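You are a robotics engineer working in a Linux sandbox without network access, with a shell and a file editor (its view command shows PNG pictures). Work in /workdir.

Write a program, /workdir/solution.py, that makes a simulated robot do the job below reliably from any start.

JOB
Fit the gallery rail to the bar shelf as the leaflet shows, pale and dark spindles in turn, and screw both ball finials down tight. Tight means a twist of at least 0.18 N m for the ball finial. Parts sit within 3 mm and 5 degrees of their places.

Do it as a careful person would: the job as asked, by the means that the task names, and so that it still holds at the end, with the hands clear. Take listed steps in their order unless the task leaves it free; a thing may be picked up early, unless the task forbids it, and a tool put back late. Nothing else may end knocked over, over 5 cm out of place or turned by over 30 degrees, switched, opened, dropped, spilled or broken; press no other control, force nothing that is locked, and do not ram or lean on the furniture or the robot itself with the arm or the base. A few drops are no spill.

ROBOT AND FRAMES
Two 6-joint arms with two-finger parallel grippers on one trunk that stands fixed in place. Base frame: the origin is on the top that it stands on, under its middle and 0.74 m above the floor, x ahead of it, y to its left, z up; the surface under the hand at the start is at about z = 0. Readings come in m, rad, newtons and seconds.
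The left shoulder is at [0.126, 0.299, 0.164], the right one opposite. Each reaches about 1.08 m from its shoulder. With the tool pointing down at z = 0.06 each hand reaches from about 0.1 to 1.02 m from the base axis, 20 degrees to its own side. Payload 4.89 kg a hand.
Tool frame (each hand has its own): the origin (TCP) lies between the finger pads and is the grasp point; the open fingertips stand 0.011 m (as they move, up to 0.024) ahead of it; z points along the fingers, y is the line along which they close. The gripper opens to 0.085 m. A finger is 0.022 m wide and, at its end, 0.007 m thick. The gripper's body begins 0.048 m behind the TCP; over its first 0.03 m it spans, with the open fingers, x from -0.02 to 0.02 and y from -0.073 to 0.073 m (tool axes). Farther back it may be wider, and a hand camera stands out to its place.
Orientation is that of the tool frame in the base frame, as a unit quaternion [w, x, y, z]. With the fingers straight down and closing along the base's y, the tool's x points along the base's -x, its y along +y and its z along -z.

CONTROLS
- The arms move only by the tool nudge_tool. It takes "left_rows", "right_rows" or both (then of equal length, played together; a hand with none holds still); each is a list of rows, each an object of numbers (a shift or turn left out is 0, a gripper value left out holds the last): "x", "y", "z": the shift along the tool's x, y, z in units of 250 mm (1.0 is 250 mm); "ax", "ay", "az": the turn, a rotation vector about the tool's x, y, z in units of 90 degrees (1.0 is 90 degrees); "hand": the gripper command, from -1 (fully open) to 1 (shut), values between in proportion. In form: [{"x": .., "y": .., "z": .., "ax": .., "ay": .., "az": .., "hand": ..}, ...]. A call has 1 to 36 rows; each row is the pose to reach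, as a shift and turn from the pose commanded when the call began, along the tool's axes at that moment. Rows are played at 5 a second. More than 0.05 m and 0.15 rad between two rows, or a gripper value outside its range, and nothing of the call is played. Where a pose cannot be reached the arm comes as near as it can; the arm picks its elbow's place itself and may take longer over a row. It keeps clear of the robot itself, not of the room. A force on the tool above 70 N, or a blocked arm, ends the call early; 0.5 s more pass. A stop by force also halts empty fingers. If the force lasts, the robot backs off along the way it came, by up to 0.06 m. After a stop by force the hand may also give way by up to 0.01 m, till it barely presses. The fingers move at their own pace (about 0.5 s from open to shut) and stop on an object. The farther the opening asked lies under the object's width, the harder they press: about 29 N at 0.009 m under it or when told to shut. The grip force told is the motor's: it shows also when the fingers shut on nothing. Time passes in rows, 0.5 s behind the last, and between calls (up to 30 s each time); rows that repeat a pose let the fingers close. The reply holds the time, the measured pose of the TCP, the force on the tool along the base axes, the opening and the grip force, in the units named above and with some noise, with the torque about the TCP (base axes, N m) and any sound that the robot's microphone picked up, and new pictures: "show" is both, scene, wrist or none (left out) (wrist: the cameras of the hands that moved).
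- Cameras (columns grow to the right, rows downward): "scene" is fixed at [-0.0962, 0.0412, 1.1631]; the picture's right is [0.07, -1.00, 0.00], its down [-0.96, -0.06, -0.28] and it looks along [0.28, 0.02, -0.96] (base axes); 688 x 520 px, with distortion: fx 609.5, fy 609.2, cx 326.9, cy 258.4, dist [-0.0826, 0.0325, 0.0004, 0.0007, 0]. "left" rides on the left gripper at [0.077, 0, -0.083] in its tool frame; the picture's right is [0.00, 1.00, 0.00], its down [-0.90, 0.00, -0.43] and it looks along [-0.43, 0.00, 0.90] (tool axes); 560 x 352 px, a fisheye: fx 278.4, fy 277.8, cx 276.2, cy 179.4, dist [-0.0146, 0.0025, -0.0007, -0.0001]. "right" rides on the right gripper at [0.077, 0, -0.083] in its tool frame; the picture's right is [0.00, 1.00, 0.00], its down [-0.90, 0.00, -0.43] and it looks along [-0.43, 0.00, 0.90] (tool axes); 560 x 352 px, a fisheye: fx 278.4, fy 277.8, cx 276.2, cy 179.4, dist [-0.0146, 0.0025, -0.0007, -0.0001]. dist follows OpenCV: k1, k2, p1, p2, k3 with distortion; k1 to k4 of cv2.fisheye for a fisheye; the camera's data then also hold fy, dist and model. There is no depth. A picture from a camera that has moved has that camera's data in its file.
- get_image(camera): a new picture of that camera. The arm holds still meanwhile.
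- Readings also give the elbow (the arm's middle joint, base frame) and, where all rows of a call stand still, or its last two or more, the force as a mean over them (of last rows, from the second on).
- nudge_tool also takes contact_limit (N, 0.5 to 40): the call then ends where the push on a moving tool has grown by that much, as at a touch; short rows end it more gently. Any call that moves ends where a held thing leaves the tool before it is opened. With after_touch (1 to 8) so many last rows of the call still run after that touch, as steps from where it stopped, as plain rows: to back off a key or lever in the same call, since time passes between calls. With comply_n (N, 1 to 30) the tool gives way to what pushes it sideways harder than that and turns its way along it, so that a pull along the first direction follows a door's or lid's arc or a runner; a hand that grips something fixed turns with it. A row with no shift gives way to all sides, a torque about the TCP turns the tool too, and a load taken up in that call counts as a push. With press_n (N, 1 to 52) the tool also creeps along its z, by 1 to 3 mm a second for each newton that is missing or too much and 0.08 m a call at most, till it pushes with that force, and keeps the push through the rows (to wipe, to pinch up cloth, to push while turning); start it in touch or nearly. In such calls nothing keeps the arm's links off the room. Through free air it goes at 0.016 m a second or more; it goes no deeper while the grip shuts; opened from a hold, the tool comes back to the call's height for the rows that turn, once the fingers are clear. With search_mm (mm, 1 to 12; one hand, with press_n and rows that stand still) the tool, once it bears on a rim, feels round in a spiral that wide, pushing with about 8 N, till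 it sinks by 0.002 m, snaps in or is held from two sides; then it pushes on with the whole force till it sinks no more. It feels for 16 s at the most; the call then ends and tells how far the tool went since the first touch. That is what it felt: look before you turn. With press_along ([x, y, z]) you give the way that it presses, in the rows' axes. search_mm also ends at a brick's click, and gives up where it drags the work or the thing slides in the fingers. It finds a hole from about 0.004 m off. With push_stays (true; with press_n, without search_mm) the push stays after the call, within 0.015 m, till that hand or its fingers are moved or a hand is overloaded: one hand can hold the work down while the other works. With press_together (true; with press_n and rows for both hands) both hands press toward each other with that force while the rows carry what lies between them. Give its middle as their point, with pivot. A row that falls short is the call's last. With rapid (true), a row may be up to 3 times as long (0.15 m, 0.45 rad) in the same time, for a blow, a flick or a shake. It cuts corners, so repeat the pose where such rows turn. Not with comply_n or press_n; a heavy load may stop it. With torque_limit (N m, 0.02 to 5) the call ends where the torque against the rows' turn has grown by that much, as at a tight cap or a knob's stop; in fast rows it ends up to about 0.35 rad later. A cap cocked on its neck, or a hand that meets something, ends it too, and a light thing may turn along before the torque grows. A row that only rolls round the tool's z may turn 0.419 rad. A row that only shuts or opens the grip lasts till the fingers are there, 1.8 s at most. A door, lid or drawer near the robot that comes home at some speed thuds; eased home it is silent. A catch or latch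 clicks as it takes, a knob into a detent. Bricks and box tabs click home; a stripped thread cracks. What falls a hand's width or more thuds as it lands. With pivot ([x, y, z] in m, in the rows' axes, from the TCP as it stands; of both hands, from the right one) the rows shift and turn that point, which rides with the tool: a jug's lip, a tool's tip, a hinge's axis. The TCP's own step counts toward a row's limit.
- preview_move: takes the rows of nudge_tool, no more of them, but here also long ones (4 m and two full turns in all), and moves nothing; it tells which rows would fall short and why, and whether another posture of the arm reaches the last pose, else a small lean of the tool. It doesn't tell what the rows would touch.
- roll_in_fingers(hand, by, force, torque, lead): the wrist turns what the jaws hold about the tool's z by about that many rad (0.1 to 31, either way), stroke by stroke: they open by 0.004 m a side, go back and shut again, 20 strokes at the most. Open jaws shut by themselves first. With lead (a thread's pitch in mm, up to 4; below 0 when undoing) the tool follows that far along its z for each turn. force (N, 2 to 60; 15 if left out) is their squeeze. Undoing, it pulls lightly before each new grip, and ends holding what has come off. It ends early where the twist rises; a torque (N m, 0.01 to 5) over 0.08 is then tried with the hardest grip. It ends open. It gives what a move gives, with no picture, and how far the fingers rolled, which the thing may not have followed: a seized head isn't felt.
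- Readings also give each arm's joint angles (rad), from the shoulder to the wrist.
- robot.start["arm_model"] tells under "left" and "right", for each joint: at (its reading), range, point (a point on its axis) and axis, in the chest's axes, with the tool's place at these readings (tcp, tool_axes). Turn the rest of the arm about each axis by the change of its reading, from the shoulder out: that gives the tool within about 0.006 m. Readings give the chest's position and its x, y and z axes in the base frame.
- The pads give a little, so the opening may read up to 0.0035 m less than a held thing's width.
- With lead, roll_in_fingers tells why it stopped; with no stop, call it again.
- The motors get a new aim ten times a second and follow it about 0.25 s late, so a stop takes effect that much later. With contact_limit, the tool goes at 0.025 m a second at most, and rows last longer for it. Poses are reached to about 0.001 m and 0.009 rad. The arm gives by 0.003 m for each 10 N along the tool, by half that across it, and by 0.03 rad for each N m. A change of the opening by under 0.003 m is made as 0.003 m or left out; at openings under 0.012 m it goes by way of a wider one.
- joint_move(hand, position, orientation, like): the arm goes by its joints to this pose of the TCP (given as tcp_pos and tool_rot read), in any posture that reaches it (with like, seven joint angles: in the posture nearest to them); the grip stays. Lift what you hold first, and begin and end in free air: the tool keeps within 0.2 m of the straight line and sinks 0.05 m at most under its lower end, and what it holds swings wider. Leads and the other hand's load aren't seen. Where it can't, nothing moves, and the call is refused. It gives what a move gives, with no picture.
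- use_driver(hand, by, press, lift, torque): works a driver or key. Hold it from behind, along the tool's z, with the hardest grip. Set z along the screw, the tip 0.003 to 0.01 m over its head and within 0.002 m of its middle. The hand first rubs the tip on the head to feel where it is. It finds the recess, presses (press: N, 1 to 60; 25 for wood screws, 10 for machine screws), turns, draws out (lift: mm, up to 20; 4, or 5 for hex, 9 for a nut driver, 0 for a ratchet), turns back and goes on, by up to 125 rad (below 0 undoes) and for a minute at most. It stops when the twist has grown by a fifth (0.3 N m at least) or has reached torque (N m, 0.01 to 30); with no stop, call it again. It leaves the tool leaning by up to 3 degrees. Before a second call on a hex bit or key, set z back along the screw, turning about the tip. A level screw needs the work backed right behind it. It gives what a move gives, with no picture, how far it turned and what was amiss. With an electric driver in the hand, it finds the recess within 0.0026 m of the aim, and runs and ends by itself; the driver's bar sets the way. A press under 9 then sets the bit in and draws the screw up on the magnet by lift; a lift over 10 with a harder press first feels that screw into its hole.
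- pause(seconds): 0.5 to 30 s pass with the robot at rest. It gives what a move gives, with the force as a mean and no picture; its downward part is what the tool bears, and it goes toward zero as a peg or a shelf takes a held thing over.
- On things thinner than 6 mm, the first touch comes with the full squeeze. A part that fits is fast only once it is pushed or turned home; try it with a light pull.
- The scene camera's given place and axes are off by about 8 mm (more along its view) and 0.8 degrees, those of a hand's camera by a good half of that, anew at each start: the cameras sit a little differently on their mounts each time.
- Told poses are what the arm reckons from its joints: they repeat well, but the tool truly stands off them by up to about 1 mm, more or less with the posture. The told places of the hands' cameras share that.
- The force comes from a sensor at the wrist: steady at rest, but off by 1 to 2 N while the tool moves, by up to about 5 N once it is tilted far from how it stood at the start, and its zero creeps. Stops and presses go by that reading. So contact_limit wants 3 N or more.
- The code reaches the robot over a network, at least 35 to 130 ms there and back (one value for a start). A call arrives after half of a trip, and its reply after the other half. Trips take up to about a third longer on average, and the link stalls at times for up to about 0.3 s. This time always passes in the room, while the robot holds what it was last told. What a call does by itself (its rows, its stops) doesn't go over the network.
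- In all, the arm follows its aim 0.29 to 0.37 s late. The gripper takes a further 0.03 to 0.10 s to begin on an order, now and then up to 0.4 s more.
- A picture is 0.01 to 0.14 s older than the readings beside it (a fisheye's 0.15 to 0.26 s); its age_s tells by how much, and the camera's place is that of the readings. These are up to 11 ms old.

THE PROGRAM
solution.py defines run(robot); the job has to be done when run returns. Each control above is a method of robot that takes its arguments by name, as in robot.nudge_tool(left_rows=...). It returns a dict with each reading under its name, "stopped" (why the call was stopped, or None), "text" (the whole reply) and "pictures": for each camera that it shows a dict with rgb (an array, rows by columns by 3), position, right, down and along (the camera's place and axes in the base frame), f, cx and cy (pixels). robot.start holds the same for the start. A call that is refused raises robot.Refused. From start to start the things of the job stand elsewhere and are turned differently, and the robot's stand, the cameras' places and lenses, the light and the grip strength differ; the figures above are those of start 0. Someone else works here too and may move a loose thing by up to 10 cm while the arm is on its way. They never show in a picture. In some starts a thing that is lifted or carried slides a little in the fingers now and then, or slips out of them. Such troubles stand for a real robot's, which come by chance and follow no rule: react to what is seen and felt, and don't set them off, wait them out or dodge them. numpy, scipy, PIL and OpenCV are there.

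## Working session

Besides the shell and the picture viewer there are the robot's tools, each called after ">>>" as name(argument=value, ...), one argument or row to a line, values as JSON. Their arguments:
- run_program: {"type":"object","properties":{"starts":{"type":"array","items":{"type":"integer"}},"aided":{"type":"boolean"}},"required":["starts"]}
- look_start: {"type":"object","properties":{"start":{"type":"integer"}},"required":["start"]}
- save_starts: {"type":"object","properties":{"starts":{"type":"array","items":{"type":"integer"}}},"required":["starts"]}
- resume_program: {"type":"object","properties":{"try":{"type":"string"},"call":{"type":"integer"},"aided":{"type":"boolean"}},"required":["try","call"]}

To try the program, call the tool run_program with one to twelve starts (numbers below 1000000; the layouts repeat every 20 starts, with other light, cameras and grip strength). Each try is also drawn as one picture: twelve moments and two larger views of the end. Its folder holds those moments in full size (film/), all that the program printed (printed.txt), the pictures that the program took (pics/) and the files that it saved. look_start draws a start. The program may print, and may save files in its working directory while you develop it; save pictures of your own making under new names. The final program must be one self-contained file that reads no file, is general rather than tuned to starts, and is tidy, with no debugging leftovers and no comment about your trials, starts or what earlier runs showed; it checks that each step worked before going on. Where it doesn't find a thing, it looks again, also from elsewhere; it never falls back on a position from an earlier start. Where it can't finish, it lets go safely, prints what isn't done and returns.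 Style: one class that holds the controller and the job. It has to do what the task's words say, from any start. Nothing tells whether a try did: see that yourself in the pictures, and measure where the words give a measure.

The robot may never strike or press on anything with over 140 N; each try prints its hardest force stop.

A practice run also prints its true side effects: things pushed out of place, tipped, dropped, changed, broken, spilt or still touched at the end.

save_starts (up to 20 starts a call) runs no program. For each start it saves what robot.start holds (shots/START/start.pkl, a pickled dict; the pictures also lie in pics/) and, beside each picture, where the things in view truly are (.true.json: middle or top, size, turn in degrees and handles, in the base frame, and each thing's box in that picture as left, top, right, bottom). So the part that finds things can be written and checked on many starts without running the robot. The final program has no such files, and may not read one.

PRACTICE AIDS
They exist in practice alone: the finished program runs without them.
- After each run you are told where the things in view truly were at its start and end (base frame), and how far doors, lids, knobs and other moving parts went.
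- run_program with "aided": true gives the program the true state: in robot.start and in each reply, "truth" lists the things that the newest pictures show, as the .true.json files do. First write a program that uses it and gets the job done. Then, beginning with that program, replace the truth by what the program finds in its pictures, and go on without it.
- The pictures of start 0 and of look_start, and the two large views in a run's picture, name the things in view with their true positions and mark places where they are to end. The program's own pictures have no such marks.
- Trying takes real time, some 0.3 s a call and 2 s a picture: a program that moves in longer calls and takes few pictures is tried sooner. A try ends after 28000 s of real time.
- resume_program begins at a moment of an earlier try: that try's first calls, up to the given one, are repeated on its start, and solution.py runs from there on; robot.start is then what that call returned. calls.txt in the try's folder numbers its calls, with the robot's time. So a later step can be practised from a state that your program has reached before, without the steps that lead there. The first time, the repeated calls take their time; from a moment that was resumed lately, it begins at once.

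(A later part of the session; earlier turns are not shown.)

```bash
cd /workdir && cat src/60_fit.py
```

```text
    # ------------------------------------------------------------ fitting the parts

    def held(self, hand):
        return carried(self.load[hand], *self.pose(hand))

    def bring_over(self, hand, seat):
        """Carries the held part to above its seat, and measures the shelf from there."""
        for _ in range(5):
            way = self.way_to(hand, self.load[hand], [self.seated(seat)], seat)
            if way is None:
                break
            arrived = self.go_to(hand, way)
            self.keep_hold(hand)
            if arrived:
                view = self.shoot(hand)
                if self.fit_shelf([view], self.shelf, [self.held(hand)]):
                    return view
                self.measure_shelf(hand, seat.along)
        raise Setback(f'the {seat.kind.name} could not be brought to its seat')

    def off_seat(self, hand, seat):
        """How far the held part's foot is from where it is to end."""
        part, goal = self.held(hand), self.seated(seat)
        return part.middle - goal.middle - lowest(seat.kind, goal.axes) * (part.axes[:, 2] - Z)

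    def line_up(self, hand, seat, above, aside=np.zeros(3)):
        """Holds the part square and so far above its seat, as exactly as the arm's whole millimetres allow."""
        for _ in range(3):
            part, goal = self.held(hand), self.seated(seat)
            swing, slack = np.cross(part.axes[:, 2], Z), 1.2 * DEG
            if seat.kind is RAIL:
                along = goal.axes[:, 0] * np.sign(part.axes[:, 0] @ goal.axes[:, 0])
                swing, slack = swing + np.cross(part.axes[:, 0], along) * Z, 0.3 * DEG
            swing = np.round(swing / (0.5 * DEG)) * 0.5 * DEG * (np.abs(swing).max() > slack)
            to_foot = part.middle - lowest(seat.kind, goal.axes) * part.axes[:, 2] - self.pose(hand)[0]
            shift = np.round(above * Z + aside - self.off_seat(hand, seat) + to_foot - turn(swing) @ to_foot, 3)
            if not swing.any() and not shift[:2].any() and abs(shift[2]) < 0.002:
                break
            place, axes = self.aim[hand]
            poses = self.straight(hand, place + shift, turn(swing) @ axes, 0.01)
            self.play(hand, poses + poses[-1:])
            self.keep_hold(hand)
        self.note('  lined up', (self.off_seat(hand, seat) - aside) * 1000, round(tilt_of(self.held(hand).axes) / DEG, 1))

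    def sink(self, hand, seat, left, step, limit, **options):
        """Lowers the held part till so much is left to its seat, or till it meets something. Tells what is left."""
        self.descend(hand, self.pose(hand)[0][2] - self.off_seat(hand, seat)[2] + left, step, limit, **options)
        self.keep_hold(hand)
        self.note('  sank', self.off_seat(hand, seat) * 1000, self.force(hand))
        return self.off_seat(hand, seat)[2]

    def feel_in(self, hand, seat, force, radius):
        """Feels round for the opening with the held part pressed down. Tells what is left to its seat."""
        down = self.aim[hand][1].T @ -Z
        self.play(hand, [self.aim[hand]] * 5, press_n=force, search_mm=radius, press_along=list(map(float, down)))
        self.keep_hold(hand)
        self.note('  felt', self.off_seat(hand, seat) * 1000, self.force(hand), self.said())
        return self.off_seat(hand, seat)[2]

    def seat_spindle(self, hand, seat):
        """Touches the shelf beside the hole, then tries the likeliest points one by one till the tenon goes in.

        A spindle swings between the pads more readily than it rocks across them, so the search is longest that way.
        """
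        self.line_up(hand, seat, 0.032, 0.012 * self.shelf.axes[:, 1])
        left = self.sink(hand, seat, 0.003, 0.002, 3)
        if left < 0.0045:
            raise Setback('the spindle did not touch the shelf')
        self.load[hand].middle += (TENON - left) * self.pose(hand)[1][2]
        if left > TENON + 0.011:
            raise Setback('the spindle has slid to the tips of the fingers')
        self.line_up(hand, seat, TENON + 0.003)
        origin, axes = self.aim[hand]
        off, span = self.off_seat(hand, seat), (-0.008, 0.0081)
        holes, hops = (level_grid(span, span, 0, step).reshape(-1, 3) for step in (0.0004, 0.001))
        across, along = holes @ axes[:, 1], holes @ np.cross(axes[:, 1], Z)
        belief = (1 + (across / 0.0012) ** 2) ** -1.5 / (1 + (along / 0.0012) ** 2)
        catches = 0.85 * soft(0.0008 - np.linalg.norm((hops + off)[:, None, :2] - holes[:, :2], axis=-1), 0.0004)
        level = TENON
        for _ in range(30):
            best = np.argmax(catches @ belief)
            belief *= 1 - catches[best]
            over, down = origin + hops[best], origin + hops[best] - np.round(off[2] - level + 0.003, 3) * Z
            places = [np.append(self.aim[hand][0][:2], origin[2]), over, over, (over + down) / 2, down, down]
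            self.play(hand, [(place, axes) for place in places])
            self.aim[hand] = (down, axes)
            self.note('  hop', (hops[best] + off)[:2] * 1000, self.off_seat(hand, seat) * 1000, self.force(hand))
            # A tenon that has dipped a little is on the hole's rim.
            if 0.0007 < level - self.off_seat(hand, seat)[2] < 0.002:
                self.shift(hand, [-0.001 * Z] * 3)
                self.note('   rim', self.off_seat(hand, seat) * 1000, self.force(hand))
            self.keep_hold(hand)
            if level - self.off_seat(hand, seat)[2] >= 0.002:
                self.aim[hand] = self.pose(hand)
                if level - self.sink(hand, seat, level - TENON - 0.002, 0.001, 5) > 0.005:
                    return
            level = self.off_seat(hand, seat)[2]
        raise Setback('the spindle did not find its hole')

    def seat_post(self, hand, seat):
        """The post may catch on the stud's tip, and again where the thread ends."""
        self.line_up(hand, seat, 0.107)
        left = self.sink(hand, seat, 0.062, 0.003, 4)
        for radius in (4, 2, 7, 2):
            if left > 0.066:
                self.feel_in(hand, seat, 10, radius if left > 0.079 else 2)
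                left = self.sink(hand, seat, 0.062, 0.002, 6)
        for _ in range(3):
            if 0.003 < left < 0.066:
                left = self.sink(hand, seat, -0.001, 0.004, 10, comply_n=2)
        if left > 0.03:
            raise Setback('the post did not go over its stud')

    def seat_finial(self, hand, seat):
        """Sets the finial on the stud's tip, where it sinks till its thread meets the stud's."""
        self.line_up(hand, seat, 0.028)
        left = self.sink(hand, seat, 0.002, 0.002, 3)
        for radius in (3, 6):
            if left > 0.008:
                before, left = left, self.feel_in(hand, seat, 8, radius)
                if before - left > 0.003:
                    return
        if not 0.003 < left < 0.0095:
            raise Setback('the finial did not go onto its stud')

    def measure_held_rail(self, hand, view):
        """Measures how the rail sits in the fingers by the holes that the camera sees."""
        rail, rim = self.held(hand), np.tile(ring(1, 16), (9, 1))
        holes = np.repeat(np.arange(-4, 5) * PITCH, 16)[:, None] * X + RAIL.half[2] * Z

        def moved(p):
            return part_at(RAIL, rail.middle + rail.axes @ p[:3], rail.axes @ turn(np.append(0, p[3:5])))

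        def outline(p, view, wider=0.0):
            part, radius = moved(p), HOLE_RADIUS + p[5] + wider
            return view, part.middle + (holes + radius * rim) @ part.axes.T, rim @ part.axes.T, 1.0

        def contrast(p):
            (inner, _), (outer, seen) = (patches(view, outline(p, view, wider)[1]) for wider in (-0.001, 0.0015))
            return np.sum(seen * np.clip((outer - inner)[:, 0] / (outer[:, 0] + 10), -0.2, 0.3))

        guesses = [np.array([along, 0, up, pitch * DEG, 0, 0]) for along, up, pitch in
                   product(np.arange(-0.012, 0.0121, 0.0015), (-0.005, -0.0025, 0, 0.002), np.arange(-9, 9.1, 1.5))]
        spread = np.array([0.01, 0.001, 0.003, 0.1, 0.02, 0.0004])
        p, share = fit_outline([view], outline, spread, (5, 3, 2, 2), darker_inside, max(guesses, key=contrast))
        self.note('  rail in hand', p * [1000, 1000, 1000, 1 / DEG, 1 / DEG, 1000], round(share, 2))
        if share < 0.35:
            raise Setback('the rail could not be measured in the fingers')
        self.load[hand] = hold_of(moved(p), view.place, view.tool)

    def seat_rail(self, hand, seat, view):
        """The rail goes over the studs first, and then over the seven tenons at once."""
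        self.measure_held_rail(hand, view)
        for _ in range(4):
            self.line_up(hand, seat, 0.04)
            left = self.sink(hand, seat, -0.001, 0.002, 5)
            for _ in range(3):
                if left > 0.003:
                    self.feel_in(hand, seat, 10, 2)
                    self.measure_held_rail(hand, self.shoot(hand))
                    left = self.off_seat(hand, seat)[2]
            if left < 0.003:
                return
            self.rise(hand, 0.04 - left)
            view = self.shoot(hand)
            self.fit_shelf([view], self.shelf, [self.held(hand)])
            self.measure_held_rail(hand, view)
        raise Setback('the rail did not go over the spindles')

    def tighten(self, seat):
        """Takes the ball from straight above and turns it down its thread till it is tight."""
        ball = self.seated(seat)
        ball.middle += max(seat.proud, 0) * Z
        options = list(product(spins_of(ball), [pinched(ball, 0.0, FINIAL.grips[0])]))
        ways = {hand: self.way_in(hand, options, FINIAL.width + 0.016, seat) for hand in SIDE}
        hand = min(SIDE, key=lambda hand: ways[hand].cost + 0.3 * (hand != self.hand) if ways[hand] else np.inf)
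        way = ways[hand]
        if not way or not self.go_to(hand, way, way.opening):
            raise Setback('no hand got to the finial')
        if not self.fit_shelf([self.shoot(hand)], self.shelf):
            self.measure_shelf(hand, seat.along)
            raise Setback('the shelf has been moved')
        self.shift(hand, [np.round(self.seated(seat).middle - self.pose(hand)[0], 3) * [1, 1, 0]] * 2)
        if self.descend(hand, way.place[2], 0.005, 5) > 0.003:
            raise Setback('the fingers did not get round the finial')
        stops, twist = 0, TIGHT
        for _ in range(10):
            stopped = 'torque asked for' in self.roll(hand, 2 if twist == TIGHT and not stops else 0.5, twist)
            beyond = way.place[2] - seat.proud - self.pose(hand)[0][2]
            # Fingers that roll on after a stop, or beyond the thread's end, slip on the ball: their grip is weak.
            if not stopped and (stops or beyond > 0.0035):
                twist = JUST_TIGHT
            stops = stops + 1 if stopped else 0
            if stops == 2 or beyond > 0.0065:
                break
        self.rise(hand, 0.05)
        self.check_seats(hand, seat)
        if stops < 2 or not seat.filled or seat.proud > 0.0025:
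            raise Setback('the finial did not come down tight')
        seat.done = True
        print(f'A ball finial is down and tight at {twist} N m.')

    def roll(self, hand, turns, twist):
        """Turns the finial on by so many turns at the most. Returns why it stopped."""
        stopped = self.call('roll_in_fingers', hand=hand, by=2 * np.pi * turns, lead=1.0, torque=twist)['stopped']
        self.aim[hand] = self.pose(hand)
        self.note('  rolled', self.pose(hand)[0] * 1000, self.said())
        return stopped or ''

    # ------------------------------------------------------------ the job

    def size_up(self, part, seat=None):
        """Measures a loose part from close by. Returns it as it lies, and its next move or None."""
        move = self.next_move(SIDE, part, seat)
        hand = move.hand if move else 'left' if part.middle[1] < 0.05 else 'right'
        part = self.inspect(hand, part)
        move = self.next_move([hand], part, seat)
        return part, move if is_good(move) else self.next_move(SIDE, part, seat)

    def move_on(self, seat):
        """Makes one move with a part toward its seat."""
        def rank(part):
            distance = np.linalg.norm(part.middle - self.seated(seat).middle)
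            return part is not self.set_aside, -round(part.axes[2, 2], 1), distance

        part, move = self.size_up(min(self.find(seat.kind), key=rank), seat)
        # Room is made in two ways, by turns: what stands in the way is put aside, or the part is swept clear.
        # Since neither may help, a poor move has its turn as well.
        if not is_good(move) and (move is None or seat.tries % 5):
            other = seat.tries % 2 and self.in_the_way(part, seat)
            if other:
                part, move = self.size_up(other)
            elif self.sweep_clear(part, move.take.cost + 0.5 if move else np.inf):
                return
        if move is None:
            raise Setback(f'no way was found to take the {part.kind.name}')
        hand = move.hand
        self.note('move', hand, self.describe_move(move))
        self.pick(hand, part, move.take)
        if move.seat is None:
            if not self.set_down(hand, [move.goal]):
                raise Setback(f'the {part.kind.name} could not be set down')
            self.set_aside = self.loose[-1]
            return
        view = self.bring_over(hand, seat)
        if seat.kind is RAIL:
            self.seat_rail(hand, seat, view)
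        else:
            {POST: self.seat_post, FINIAL: self.seat_finial}.get(seat.kind, self.seat_spindle)(hand, seat)
        self.let_go(hand, 0.05)
        seat.filled = True
        self.check_seats(hand, seat)
        if not seat.filled:
            self.look_near(hand, self.seated(seat).middle)

    def get_clear(self, hand):
        """Raises the hand as far as the arm has room, and sets down what it still holds."""
        if self.load[hand] and not self.holds(hand):
            self.let_go(hand, 0.0)
        place, axes = self.pose(hand)
        rises = np.linspace(np.clip(0.22 - place[2], 0, 0.12), 0, 7)
        postures, reached = self.postures(hand, place + rises[:, None] * Z, np.array([axes] * 7))
        self.rise(hand, rises[np.argmax(np.minimum(self.clearance(hand, postures, moving=True), 0) + reached)])
        if self.holds(hand):
            self.put_aside(hand)
        self.load[hand] = None

    def recover(self, seat):
        """After a setback: gets the hand clear and empty, and looks where a part that slipped has got to."""
        hand, count = self.hand, len(self.loose)
        part = self.load[hand] and self.held(hand)
        self.get_clear(hand)
        if part and len(self.loose) == count:
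            self.check_seats(hand, seat)
            if not seat.filled:
                self.look_near(hand, part.middle)

    @staticmethod
    def persist(step, *arguments):
        """Takes a step, up to three times if it meets with setbacks."""
        for _ in range(2):
            with suppress(*TROUBLES):
                return step(*arguments)
        return step(*arguments)

    def get_ready(self):
        """Calibrates both cameras, and finds the shelf, the leaflet and the parts."""
        self.persist(self.raise_arms)
        self.persist(self.get_to_know_shelf, 'left')
        self.persist(self.find_leaflet, 'left')
        self.persist(self.survey, *STRETCHES[0])
        self.persist(self.get_to_know_shelf, 'right')
        views = self.persist(self.survey, *STRETCHES[1])
        spindles = [part for part in self.loose if part.kind in (PALE, DARK)]
        if spindles and (self.missing(PALE) or self.missing(DARK) or any(tilt_of(part.axes) for part in spindles)):
            self.persist(self.look_near, 'right', np.mean([part.middle for part in spindles], 0), views)
        self.unseen, self.stretch = [], 2
        # The right end comes first: a finial on the left one is in the way of the left arm's shoulder.
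        for seat in self.seats:
            seat.along *= np.sign(self.shelf.axes[1, 0])

    def work(self):
        """Takes the first step that is not done, again and again, till all are done or one has had its tries."""
        trouble = None
        while seat := next((seat for seat in self.seats if not seat.done), None):
            seat.tries += 1
            if seat.tries > 20:
                raise Setback(trouble or f'the {seat.kind.name} did not stay in its seat')
            self.note('STEP', seat.kind.name, round(seat.along, 3), seat.tries)
            try:
                if trouble:
                    self.recover(seat)
                trouble = None
                if not seat.filled:
                    self.move_on(seat)
                elif not seat.done:
                    self.tighten(seat)
            except TROUBLES as setback:
                trouble = str(setback)
                print(f'Setback with the {seat.kind.name}: {trouble}.')
                self.note('SETBACK', trouble)

    def withdraw(self):
        """Leaves both hands empty and out of the way. What cannot be put aside is let down where it is."""
        try:
            self.get_clear(self.hand)
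            self.park(self.hand)
        except TROUBLES as setback:
            print(f'The hand stays over the bench: {setback}.')
            if self.holds(self.hand):
                self.descend(self.hand, 0.02, 0.005, 4)
                self.let_go(self.hand, 0.12)

    def do_job(self):
        try:
            self.get_ready()
            self.work()
        except TROUBLES as setback:
            left = ', '.join(seat.kind.name for seat in self.seats if not seat.done)
            print(f'Stopped: {setback}. Not done: {left}.')
        self.withdraw()
```

```bash
cd /workdir && for r in 617 717 703; do echo "== $r"; awk '/STEP ball finial/{f=1} f' runs/045_start$r/log.txt | grep -v "rolled\|lined up\|shelf\|  sank\|check" | cut -c1-190 | head -70; done
```

```text
== 617
[355 910 #99] STEP ball finial 0.168 1
[363 938 #102]   found ball finial [ 239.9 -164.1   16.6] t160 m0.79 err[-0.1 -0.1  0.6] tilt 162
[364 944 #102] sweep left [89.8  5.9  0. ] 0.5 [ -2.3  34.1 -94. ]
[368 952 #102] STEP ball finial 0.168 2
[374 970 #105]   found ball finial [ 277.  -370.7   17.9] t66 m0.61 err[ 3.  -3.7  4.9] tilt 81
[374 970 #105] move left lean -90 open 45 cost 2.1/6.0 to bench [440. 100.  13.] t81
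[376 975 #106]   still 0.52
[378 979 #106]   gripped 0.0 [-1.  -0.9 -0.7] [-0.4  0.1  0.2]
[380 982 #106] SETBACK the fingers did not close on the ball finial
[380 982 #106] STEP ball finial 0.168 3
[387 1000 #109]   found ball finial [ 256.7 -161.    17.2] t159 m0.81 err[0.7 0.  1.2] tilt 159
[390 1020 #109] sweep left [ 88.4 -17.    0. ] 1.4 [-33.6   6.5 -94. ]
[393 1026 #109] SETBACK the fingers stopped 13 mm short of the ball finial
[393 1026 #109] STEP ball finial 0.168 4
[401 1044 #112]   found ball finial [ 256.5 -160.6   16.9] t160 m0.77 err[0.5 0.4 0.9] tilt 159
[402 1052 #112] sweep left [ 88.5 -16.5   0. ] 1.5 [ 11.8  63.2 -76.6]
[406 1062 #112] STEP ball finial 0.168 5
[412 1078 #115]   found ball finial [ 282.9 -160.4   17. ] t156 m0.77 err[ 0.9 -0.4  1. ] tilt 159
[413 1081 #115] sweep left [90.   2.5  0. ] 0.7 [  -0.    0. -100.]
[417 1090 #115] STEP ball finial 0.168 6
[423 1106 #118]   found ball finial [ 298.5 -159.9   17.4] t159 m0.80 err[0.5 0.1 1.4] tilt 159
[424 1110 #118] sweep left [89.4 10.4  0. ] 0.5 [  -0.    0. -100.]
[428 1117 #118] STEP ball finial 0.168 7
[434 1131 #121]   found ball finial [ 303.  -160.4   17. ] t172 m0.69 err[-1.  -0.4  1. ] tilt 159
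[435 1139 #121] sweep left [82.8 35.3  0. ] 0.4 [  -0.    0. -100.]
[439 1147 #121] STEP ball finial 0.168 8
[445 1160 #124]   found ball finial [ 338.6 -144.1   12.8] t78 m0.90 err[ 0.6 -0.1 -0.2] tilt 81
[445 1160 #124] move left lean -45 open 45 cost 2.0/3.8 to bench [440.  40.  17.] t0
[447 1164 #125]   still 0.83
[449 1168 #125]   gripped 0.0279 [ 1.1 -0.2  0. ] [ 0.1 -0.2 -0.2]
[450 1170 #125] STOPPED nudge_tool stopped in row 6 (left hand): the held thing left the tool; the commanded pose is now the measured one
[450 1170 #125] SETBACK the part slipped from the fingers
[450 1170 #125] STEP ball finial 0.168 9
[455 1182 #126]   seat ball finial 0.168 0.0 0.005
[461 1191 #129]   closer 0.0
[467 1204 #132]   found ball finial [ 336.2 -169.8   12.2] t108 m0.88 err[ 0.2 -0.8 -0.8] tilt 81
[467 1204 #132]   found ball finial [ 267.6 -358.    23.9] t77 m0.62 err[ 8.6  5.  10.9] tilt 81
[473 1220 #135]   found ball finial [ 259.9 -364.9   13.9] t107 m0.71 err[ 0.9 -1.9  0.9] tilt 81
[473 1220 #135] move left lean -125 open 37 cost 2.3/6.9 to bench [440. 100.  13.] t81
[475 1226 #136]   still 0.64
[477 1230 #136]   gripped 0.0269 [-0.1 -0.1  0.7] [-0.1  0.4  0.8]
[481 1244 #136]   set down [-0.5  0.   2.6] [-0.4 -0.8 -2. ]
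[483 1247 #136] STEP ball finial 0.168 10
[489 1259 #139]   found ball finial [444.  97.  13.] t77 m0.87 err[-0. -0. -0.] tilt 81
[489 1259 #139] move left lean -45 open 45 cost 0.7/2.6 to bench [440.  40.  17.] t0
[491 1263 #140]   still 0.81
[493 1268 #140]   gripped 0.0273 [1.5 0.1 0.4] [ 0.1 -0.2  0.6]
[497 1282 #140]   set down [-0.1  0.1  0.4] [ 0.1 -0.9 -0.7]
[499 1285 #140] STEP ball finial 0.168 11
[505 1297 #143]   found ball finial [441.1  40.2  16.4] t0 m0.83 err[ 0.1  0.2 -0.6] tilt 0
[505 1297 #143] move left lean -0 open 45 cost 0.0/0.1 to seat [ 172.4 -121.1  124.9] t0
[507 1299 #144]   still 0.77
[509 1304 #144]   gripped 0.0275 [ 1.1  0.5 -0.5] [ 0.1 -0.5  0.3]
[517 1324 #145]   felt [0.7 0.7 5.8] [1.1 0.  0.2] ['the left tool went since the first touch: [0.002, 0.0005, -0.005]']
[521 1333 #146]   seat ball finial 0.168 0.68 0.006
[521 1333 #146] STEP ball finial 0.168 12
[533 1558 #148]   seat ball finial 0.168 0.72 0.0
[533 1558 #148] STEP ball finial -0.168 1
[539 1578 #151]   found ball finial [ 336.6 -169.1   12.6] t80 m0.89 err[ 0.6 -0.1 -0.4] tilt 81
[539 1578 #151] move left lean 45 open 45 cost 1.3/3.8 to bench [440. 100.  17.] t0
[541 1583 #152]   still 0.76
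[543 1588 #152]   gripped 0.0279 [1.1 1.4 0.8] [ 0.2 -0.4  0.8]
[547 1602 #152]   set down [ 0.9 -1.  -0.6] [2.2 0.9 0.8]
[549 1605 #152] STEP ball finial -0.168 2
[557 1631 #155]   found ball finial [440.2  99.   16.6] t0 m0.84 err[-0.8 -0.  -0.4] tilt 0
[557 1631 #155] move right lean -0 open 45 cost 0.0/0.0 to seat [168.1 215.6 124.9] t0
[559 1633 #156]   still 0.76
[561 1638 #156]   gripped 0.0269 [ 0.2  0.7 -0.2] [ 1.1 -1.   0.6]
[570 1654 #158]   seat ball finial -0.168 0.67 0.006
[570 1654 #158] STEP ball finial -0.168 3
== 717
[344 917 #99] STEP ball finial 0.168 1
[350 935 #102]   found ball finial [ 272.9 -367.4   15.2] t117 m0.70 err[-1.1 -0.4  2.2] tilt 81
[353 960 #102] sweep left [89.3 10.9  0. ] 0.4 [  -0.   -0. -100.]
[357 970 #102] STEP ball finial 0.168 2
[363 984 #105]   found ball finial [ 294.4 -363.6   14.5] t82 m0.77 err[ 0.4 -1.6  1.5] tilt 81
[365 1000 #105] sweep right [88.6 15.7  0. ] 2.0 [ 11.2 -63.3 -76.6]
[369 1008 #105] STEP ball finial 0.168 3
[377 1041 #108]   found ball finial [ 296.  -364.2   14.4] t80 m0.75 err[ 1.  -1.2  1.4] tilt 81
[378 1048 #108] sweep left [89.2 12.3  0. ] 1.3 [   0.    0. -100.]
[382 1062 #108] STEP ball finial 0.168 4
[388 1078 #111]   found ball finial [ 378.7 -356.4   14. ] t79 m0.90 err[ 0.7 -0.4  1. ] tilt 81
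[388 1078 #111] move left lean 45 open 45 cost 0.7/2.8 to bench [440.  40.  17.] t0
[390 1083 #112]   still 0.74
[392 1088 #112]   gripped 0.0273 [ 2.7 -0.7  0.3] [ 0.5  1.  -0.6]
[396 1103 #112]   set down [ 0.6  1.1 -0. ] [-1.3  3.8  0.7]
[398 1106 #112] STEP ball finial 0.168 5
[404 1125 #115]   found ball finial [439.7  40.9  17.2] t0 m0.84 err[ 0.7 -0.1  0.2] tilt 0
[404 1125 #115] move left lean -0 open 45 cost 0.0/0.1 to seat [ 171.6 -120.8  125.2] t0
[406 1128 #116]   still 0.78
[408 1133 #116]   gripped 0.0275 [ 0.8 -0.5  0.4] [-0.6  0.2  0.2]
[418 1156 #118]   seat ball finial 0.168 0.7 0.005
[418 1156 #118] STEP ball finial 0.168 6
[430 1346 #120]   seat ball finial 0.168 0.72 0.0
[430 1346 #120] STEP ball finial -0.168 1
[437 1370 #123]   found ball finial [ 240.5 -165.8   18.9] t176 m0.63 err[ 0.5 -1.8  2.9] tilt 162
[438 1376 #123] sweep left [89.7  7.1  0. ] 0.6 [  -0.    0. -100.]
[442 1384 #123] STEP ball finial -0.168 2
[449 1405 #126]   found ball finial [ 255.2 -162.7   18.4] t156 m0.77 err[ 1.2 -0.7  2.4] tilt 159
[450 1412 #126] sweep left [ 89.2 -11.7   0. ] 0.8 [  -0.    0. -100.]
[453 1417 #126] SETBACK the fingers stopped 12 mm short of the ball finial
[453 1417 #126] STEP ball finial -0.168 3
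[460 1434 #129]   found ball finial [ 255.1 -162.8   18.5] t156 m0.77 err[ 1.1 -0.8  2.5] tilt 159
[461 1440 #129] sweep left [ 89.2 -12.3   0. ] 1.0 [-33.9   4.7 -94. ]
[464 1446 #129] SETBACK the fingers stopped 5 mm short of the ball finial
[464 1446 #129] STEP ball finial -0.168 4
[471 1463 #132]   found ball finial [ 255.1 -162.7   18.3] t156 m0.78 err[ 1.1 -0.7  2.3] tilt 159
[473 1474 #132] sweep left [ 89.1 -12.8   0. ] 1.2 [  4.9  33.9 -94. ]
[477 1482 #132] STEP ball finial -0.168 5
[484 1500 #135]   found ball finial [ 263.7 -162.    17.9] t155 m0.77 err[0.7 0.  1.9] tilt 159
[487 1520 #135] sweep left [ 89.  -13.3   0. ] 1.3 [  5.1  33.8 -94. ]
[491 1529 #135] STEP ball finial -0.168 6
[497 1546 #138]   found ball finial [ 286.8 -164.    18.7] t159 m0.78 err[ 0.8 -1.   1.7] tilt 161
[498 1552 #138] sweep left [87.6 20.5  0. ] 0.2 [  -0.   -0. -100.]
[502 1560 #138] STEP ball finial -0.168 7
[508 1579 #141]   found ball finial [ 302.4 -176.4   14.7] t98 m0.86 err[ 0.4 -0.4 -0.3] tilt 100
[508 1579 #141] move left lean 90 open 45 cost 1.6/5.9 to bench [440. 100.  13.] t81
[510 1584 #142]   still 0.78
[512 1588 #142]   gripped 0.0273 [1.6 0.6 0.9] [-0.1  0.4 -0.8]
[516 1604 #142]   set down [-0.1 -0.2  0.1] [0.6 0.2 1. ]
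[518 1607 #142] STEP ball finial -0.168 8
[524 1620 #145]   found ball finial [438.6 100.2  13.5] t79 m0.86 err[0.6 0.2 0.5] tilt 81
[524 1620 #145] move left lean -45 open 45 cost 0.7/2.9 to bench [440. 160.  17.] t0
[526 1625 #146]   still 0.82
[528 1630 #146]   gripped 0.0273 [-0.3  1.1 -0.9] [0.1 0.6 0.3]
[532 1643 #146]   set down [0.  0.3 0.7] [-1.5  3.8  2. ]
[534 1646 #146] STEP ball finial -0.168 9
[542 1673 #149]   found ball finial [438.9 160.1  17. ] t0 m0.85 err[-1.1 -0.9 -0. ] tilt 0
[542 1673 #149] move right lean -0 open 45 cost 0.0/0.1 to seat [167.9 215.2 125.5] t0
[544 1676 #150]   still 0.79
[546 1680 #150]   gripped 0.0273 [0.3 0.9 0.5] [ 2.4 -0.3  1.2]
[552 1696 #151]   felt [ 0.3 -1.   5.6] [-0.1 -1.5  1.1] ['the right tool went since the first touch: [-0.0004, -0.0016, 0.0]', 'head pan, tilt: [0.047, 1.107]']
[556 1703 #152]   seat ball finial -0.168 0.64 0.006
[556 1703 #152] STEP ball finial -0.168 10
[568 1891 #154]   seat ball finial -0.168 0.66 0.0
[570 1899 #154] END [('e', 2, True), ('h', 2, True), ('b', 6, True), ('b', 10, True)]
[570 1899 #154] real 2802.9268
== 703
[415 1120 #111] STEP ball finial 0.168 1
[423 1152 #114]   found ball finial [ 171.8 -268.9   23.3] t78 m0.90 err[ 0.8 -0.9  1.3] tilt 78
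[423 1152 #114] move left lean -45 open 45 cost 0.7/2.5 to bench [420. 100.  17.] t0
[425 1156 #115]   still 0.82
[427 1160 #115]   gripped 0.0272 [ 1.1 -0.6  0.6] [-0.2  0.4 -0.9]
[431 1174 #115]   set down [-0.7  0.9  1.3] [ 0.  -0.2  0.5]
[433 1178 #115] STEP ball finial 0.168 2
[439 1189 #118]   found ball finial [419.8 100.8  17.5] t0 m0.84 err[0.8 0.8 0.5] tilt 0
[439 1189 #118] move left lean -0 open 45 cost 0.0/0.1 to seat [142.7 -81.  124.8] t0
[441 1192 #119]   still 0.79
[443 1197 #119]   gripped 0.0272 [-0.4 -0.6  1.1] [ 0.1  0.1 -0. ]
[449 1212 #120]   felt [-0.6  0.9  5.9] [0.6 0.2 0.9] ['the left tool went since the first touch: [-0.0002, 0.0, 0.0]']
[453 1222 #121]   seat ball finial 0.168 0.72 0.005
[453 1222 #121] STEP ball finial 0.168 3
[465 1407 #123]   seat ball finial 0.168 0.68 -0.001
[465 1407 #123] STEP ball finial -0.168 1
[472 1431 #126]   found ball finial [ 278.4 -319.6   13.2] t80 m0.82 err[-0.6 -0.6  0.2] tilt 81
[475 1452 #126] sweep left [68.1 58.8  0. ] 3.4 [   0.    0. -100.]
[479 1465 #126] STEP ball finial -0.168 2
[485 1481 #129]   rejected ball finial [ 346.9 -260.6   -1.5] t70 m0.00 err[ 60.9  32.4 -14.5] tilt 81
[491 1496 #132]   found ball finial [ 287.3 -294.1   16. ] t89 m0.83 err[ 1.3 -1.1  3. ] tilt 81
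[491 1496 #132] SETBACK the ball finial was not where it had been
[491 1496 #132] STEP ball finial -0.168 3
[498 1514 #135]   found ball finial [ 287.3 -293.6   15.4] t88 m0.83 err[ 1.3 -0.6  2.4] tilt 81
[498 1514 #135] move left lean 45 open 37 cost 1.6/4.1 to bench [420. 160.  17.] t0
[500 1523 #136]   still 0.65
[502 1528 #136] SETBACK the fingers stopped 5 mm short of the ball finial
[502 1528 #136] STEP ball finial -0.168 4
[509 1545 #139]   found ball finial [ 287.4 -293.6   15.2] t86 m0.83 err[ 1.4 -0.6  2.2] tilt 81
[509 1545 #139] move left lean 55 open 45 cost 1.3/4.0 to bench [420. 160.  17.] t0
[511 1554 #140]   still 0.73
[513 1559 #140] SETBACK the fingers stopped 5 mm short of the ball finial
[513 1559 #140] STEP ball finial -0.168 5
[520 1576 #143]   found ball finial [ 287.4 -293.7   15.3] t88 m0.83 err[ 1.4 -0.7  2.3] tilt 81
[520 1576 #143] move left lean 55 open 37 cost 2.4/5.2 to bench [420. 160.  17.] t0
[522 1585 #144]   still 0.7
[524 1590 #144] SETBACK the fingers stopped 10 mm short of the ball finial
[524 1590 #144] STEP ball finial -0.168 6
[532 1617 #147]   found ball finial [ 289.4 -297.    13. ] t80 m0.84 err[-0.6  0.   0. ] tilt 81
[532 1617 #147] move right lean -45 open 45 cost 1.5/3.4 to bench [420. 160.  17.] t0
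[534 1624 #148]   still 0.77
[536 1629 #148]   gripped 0.0275 [-0.2  0.5 -1.2] [ 0.9 -0.6  0.6]
[540 1642 #148]   set down [ 1.  -0.4 -0.4] [0.2 1.4 2.7]
[542 1645 #148] STEP ball finial -0.168 7
[549 1665 #151]   found ball finial [420.1 159.8  16.3] t0 m0.85 err[ 0.1 -0.2 -0.7] tilt 0
[549 1665 #151] move right lean -0 open 45 cost 0.0/0.0 to seat [168.4 253.7 125.6] t0
[551 1667 #152]   still 0.77
[553 1672 #152]   gripped 0.0272 [1.  0.7 0.7] [-0.9 -0.   0. ]
[564 1694 #154]   seat ball finial -0.168 0.63 0.006
[564 1694 #154] STEP ball finial -0.168 8
[575 1884 #156]   seat ball finial -0.168 0.66 0.0
[577 1891 #156] END [('p', 2, True), ('p', 2, True), ('e', 2, True), ('b', 3, True), ('b', 8, True)]
[577 1891 #156] real 2771.1869
```

```bash
cd /workdir && sed -i 's/if seat.tries > 20:/if seat.tries > 30:/' src/60_fit.py && grep -n "tries > " src/60_fit.py && python dev/final.py /workdir/solution.py && wc -l solution.py && md5sum solution.py && grep -n "note(\|truth\|pickle\|open(" solution.py; python -m pyflakes solution.py 2>&1 | head; awk 'length>120' solution.py | wc -l; tail -12 solution.py; rm -rf dev/src_046; cp -r src dev/src_046
```

```text
308:            if seat.tries > 30:
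unused: ['run', '__init__']
long: []
1948 lines
1947 solution.py
cf7b6d1832823ff8a108bd52269d3c63  solution.py
python3.13: No module named pyflakes
0
    def do_job(self):
        try:
            self.get_ready()
            self.work()
        except TROUBLES as setback:
            left = ', '.join(seat.kind.name for seat in self.seats if not seat.done)
            print(f'Stopped: {setback}. Not done: {left}.')
        self.withdraw()


def run(robot):
    GalleryRailFitter(robot).do_job()
```

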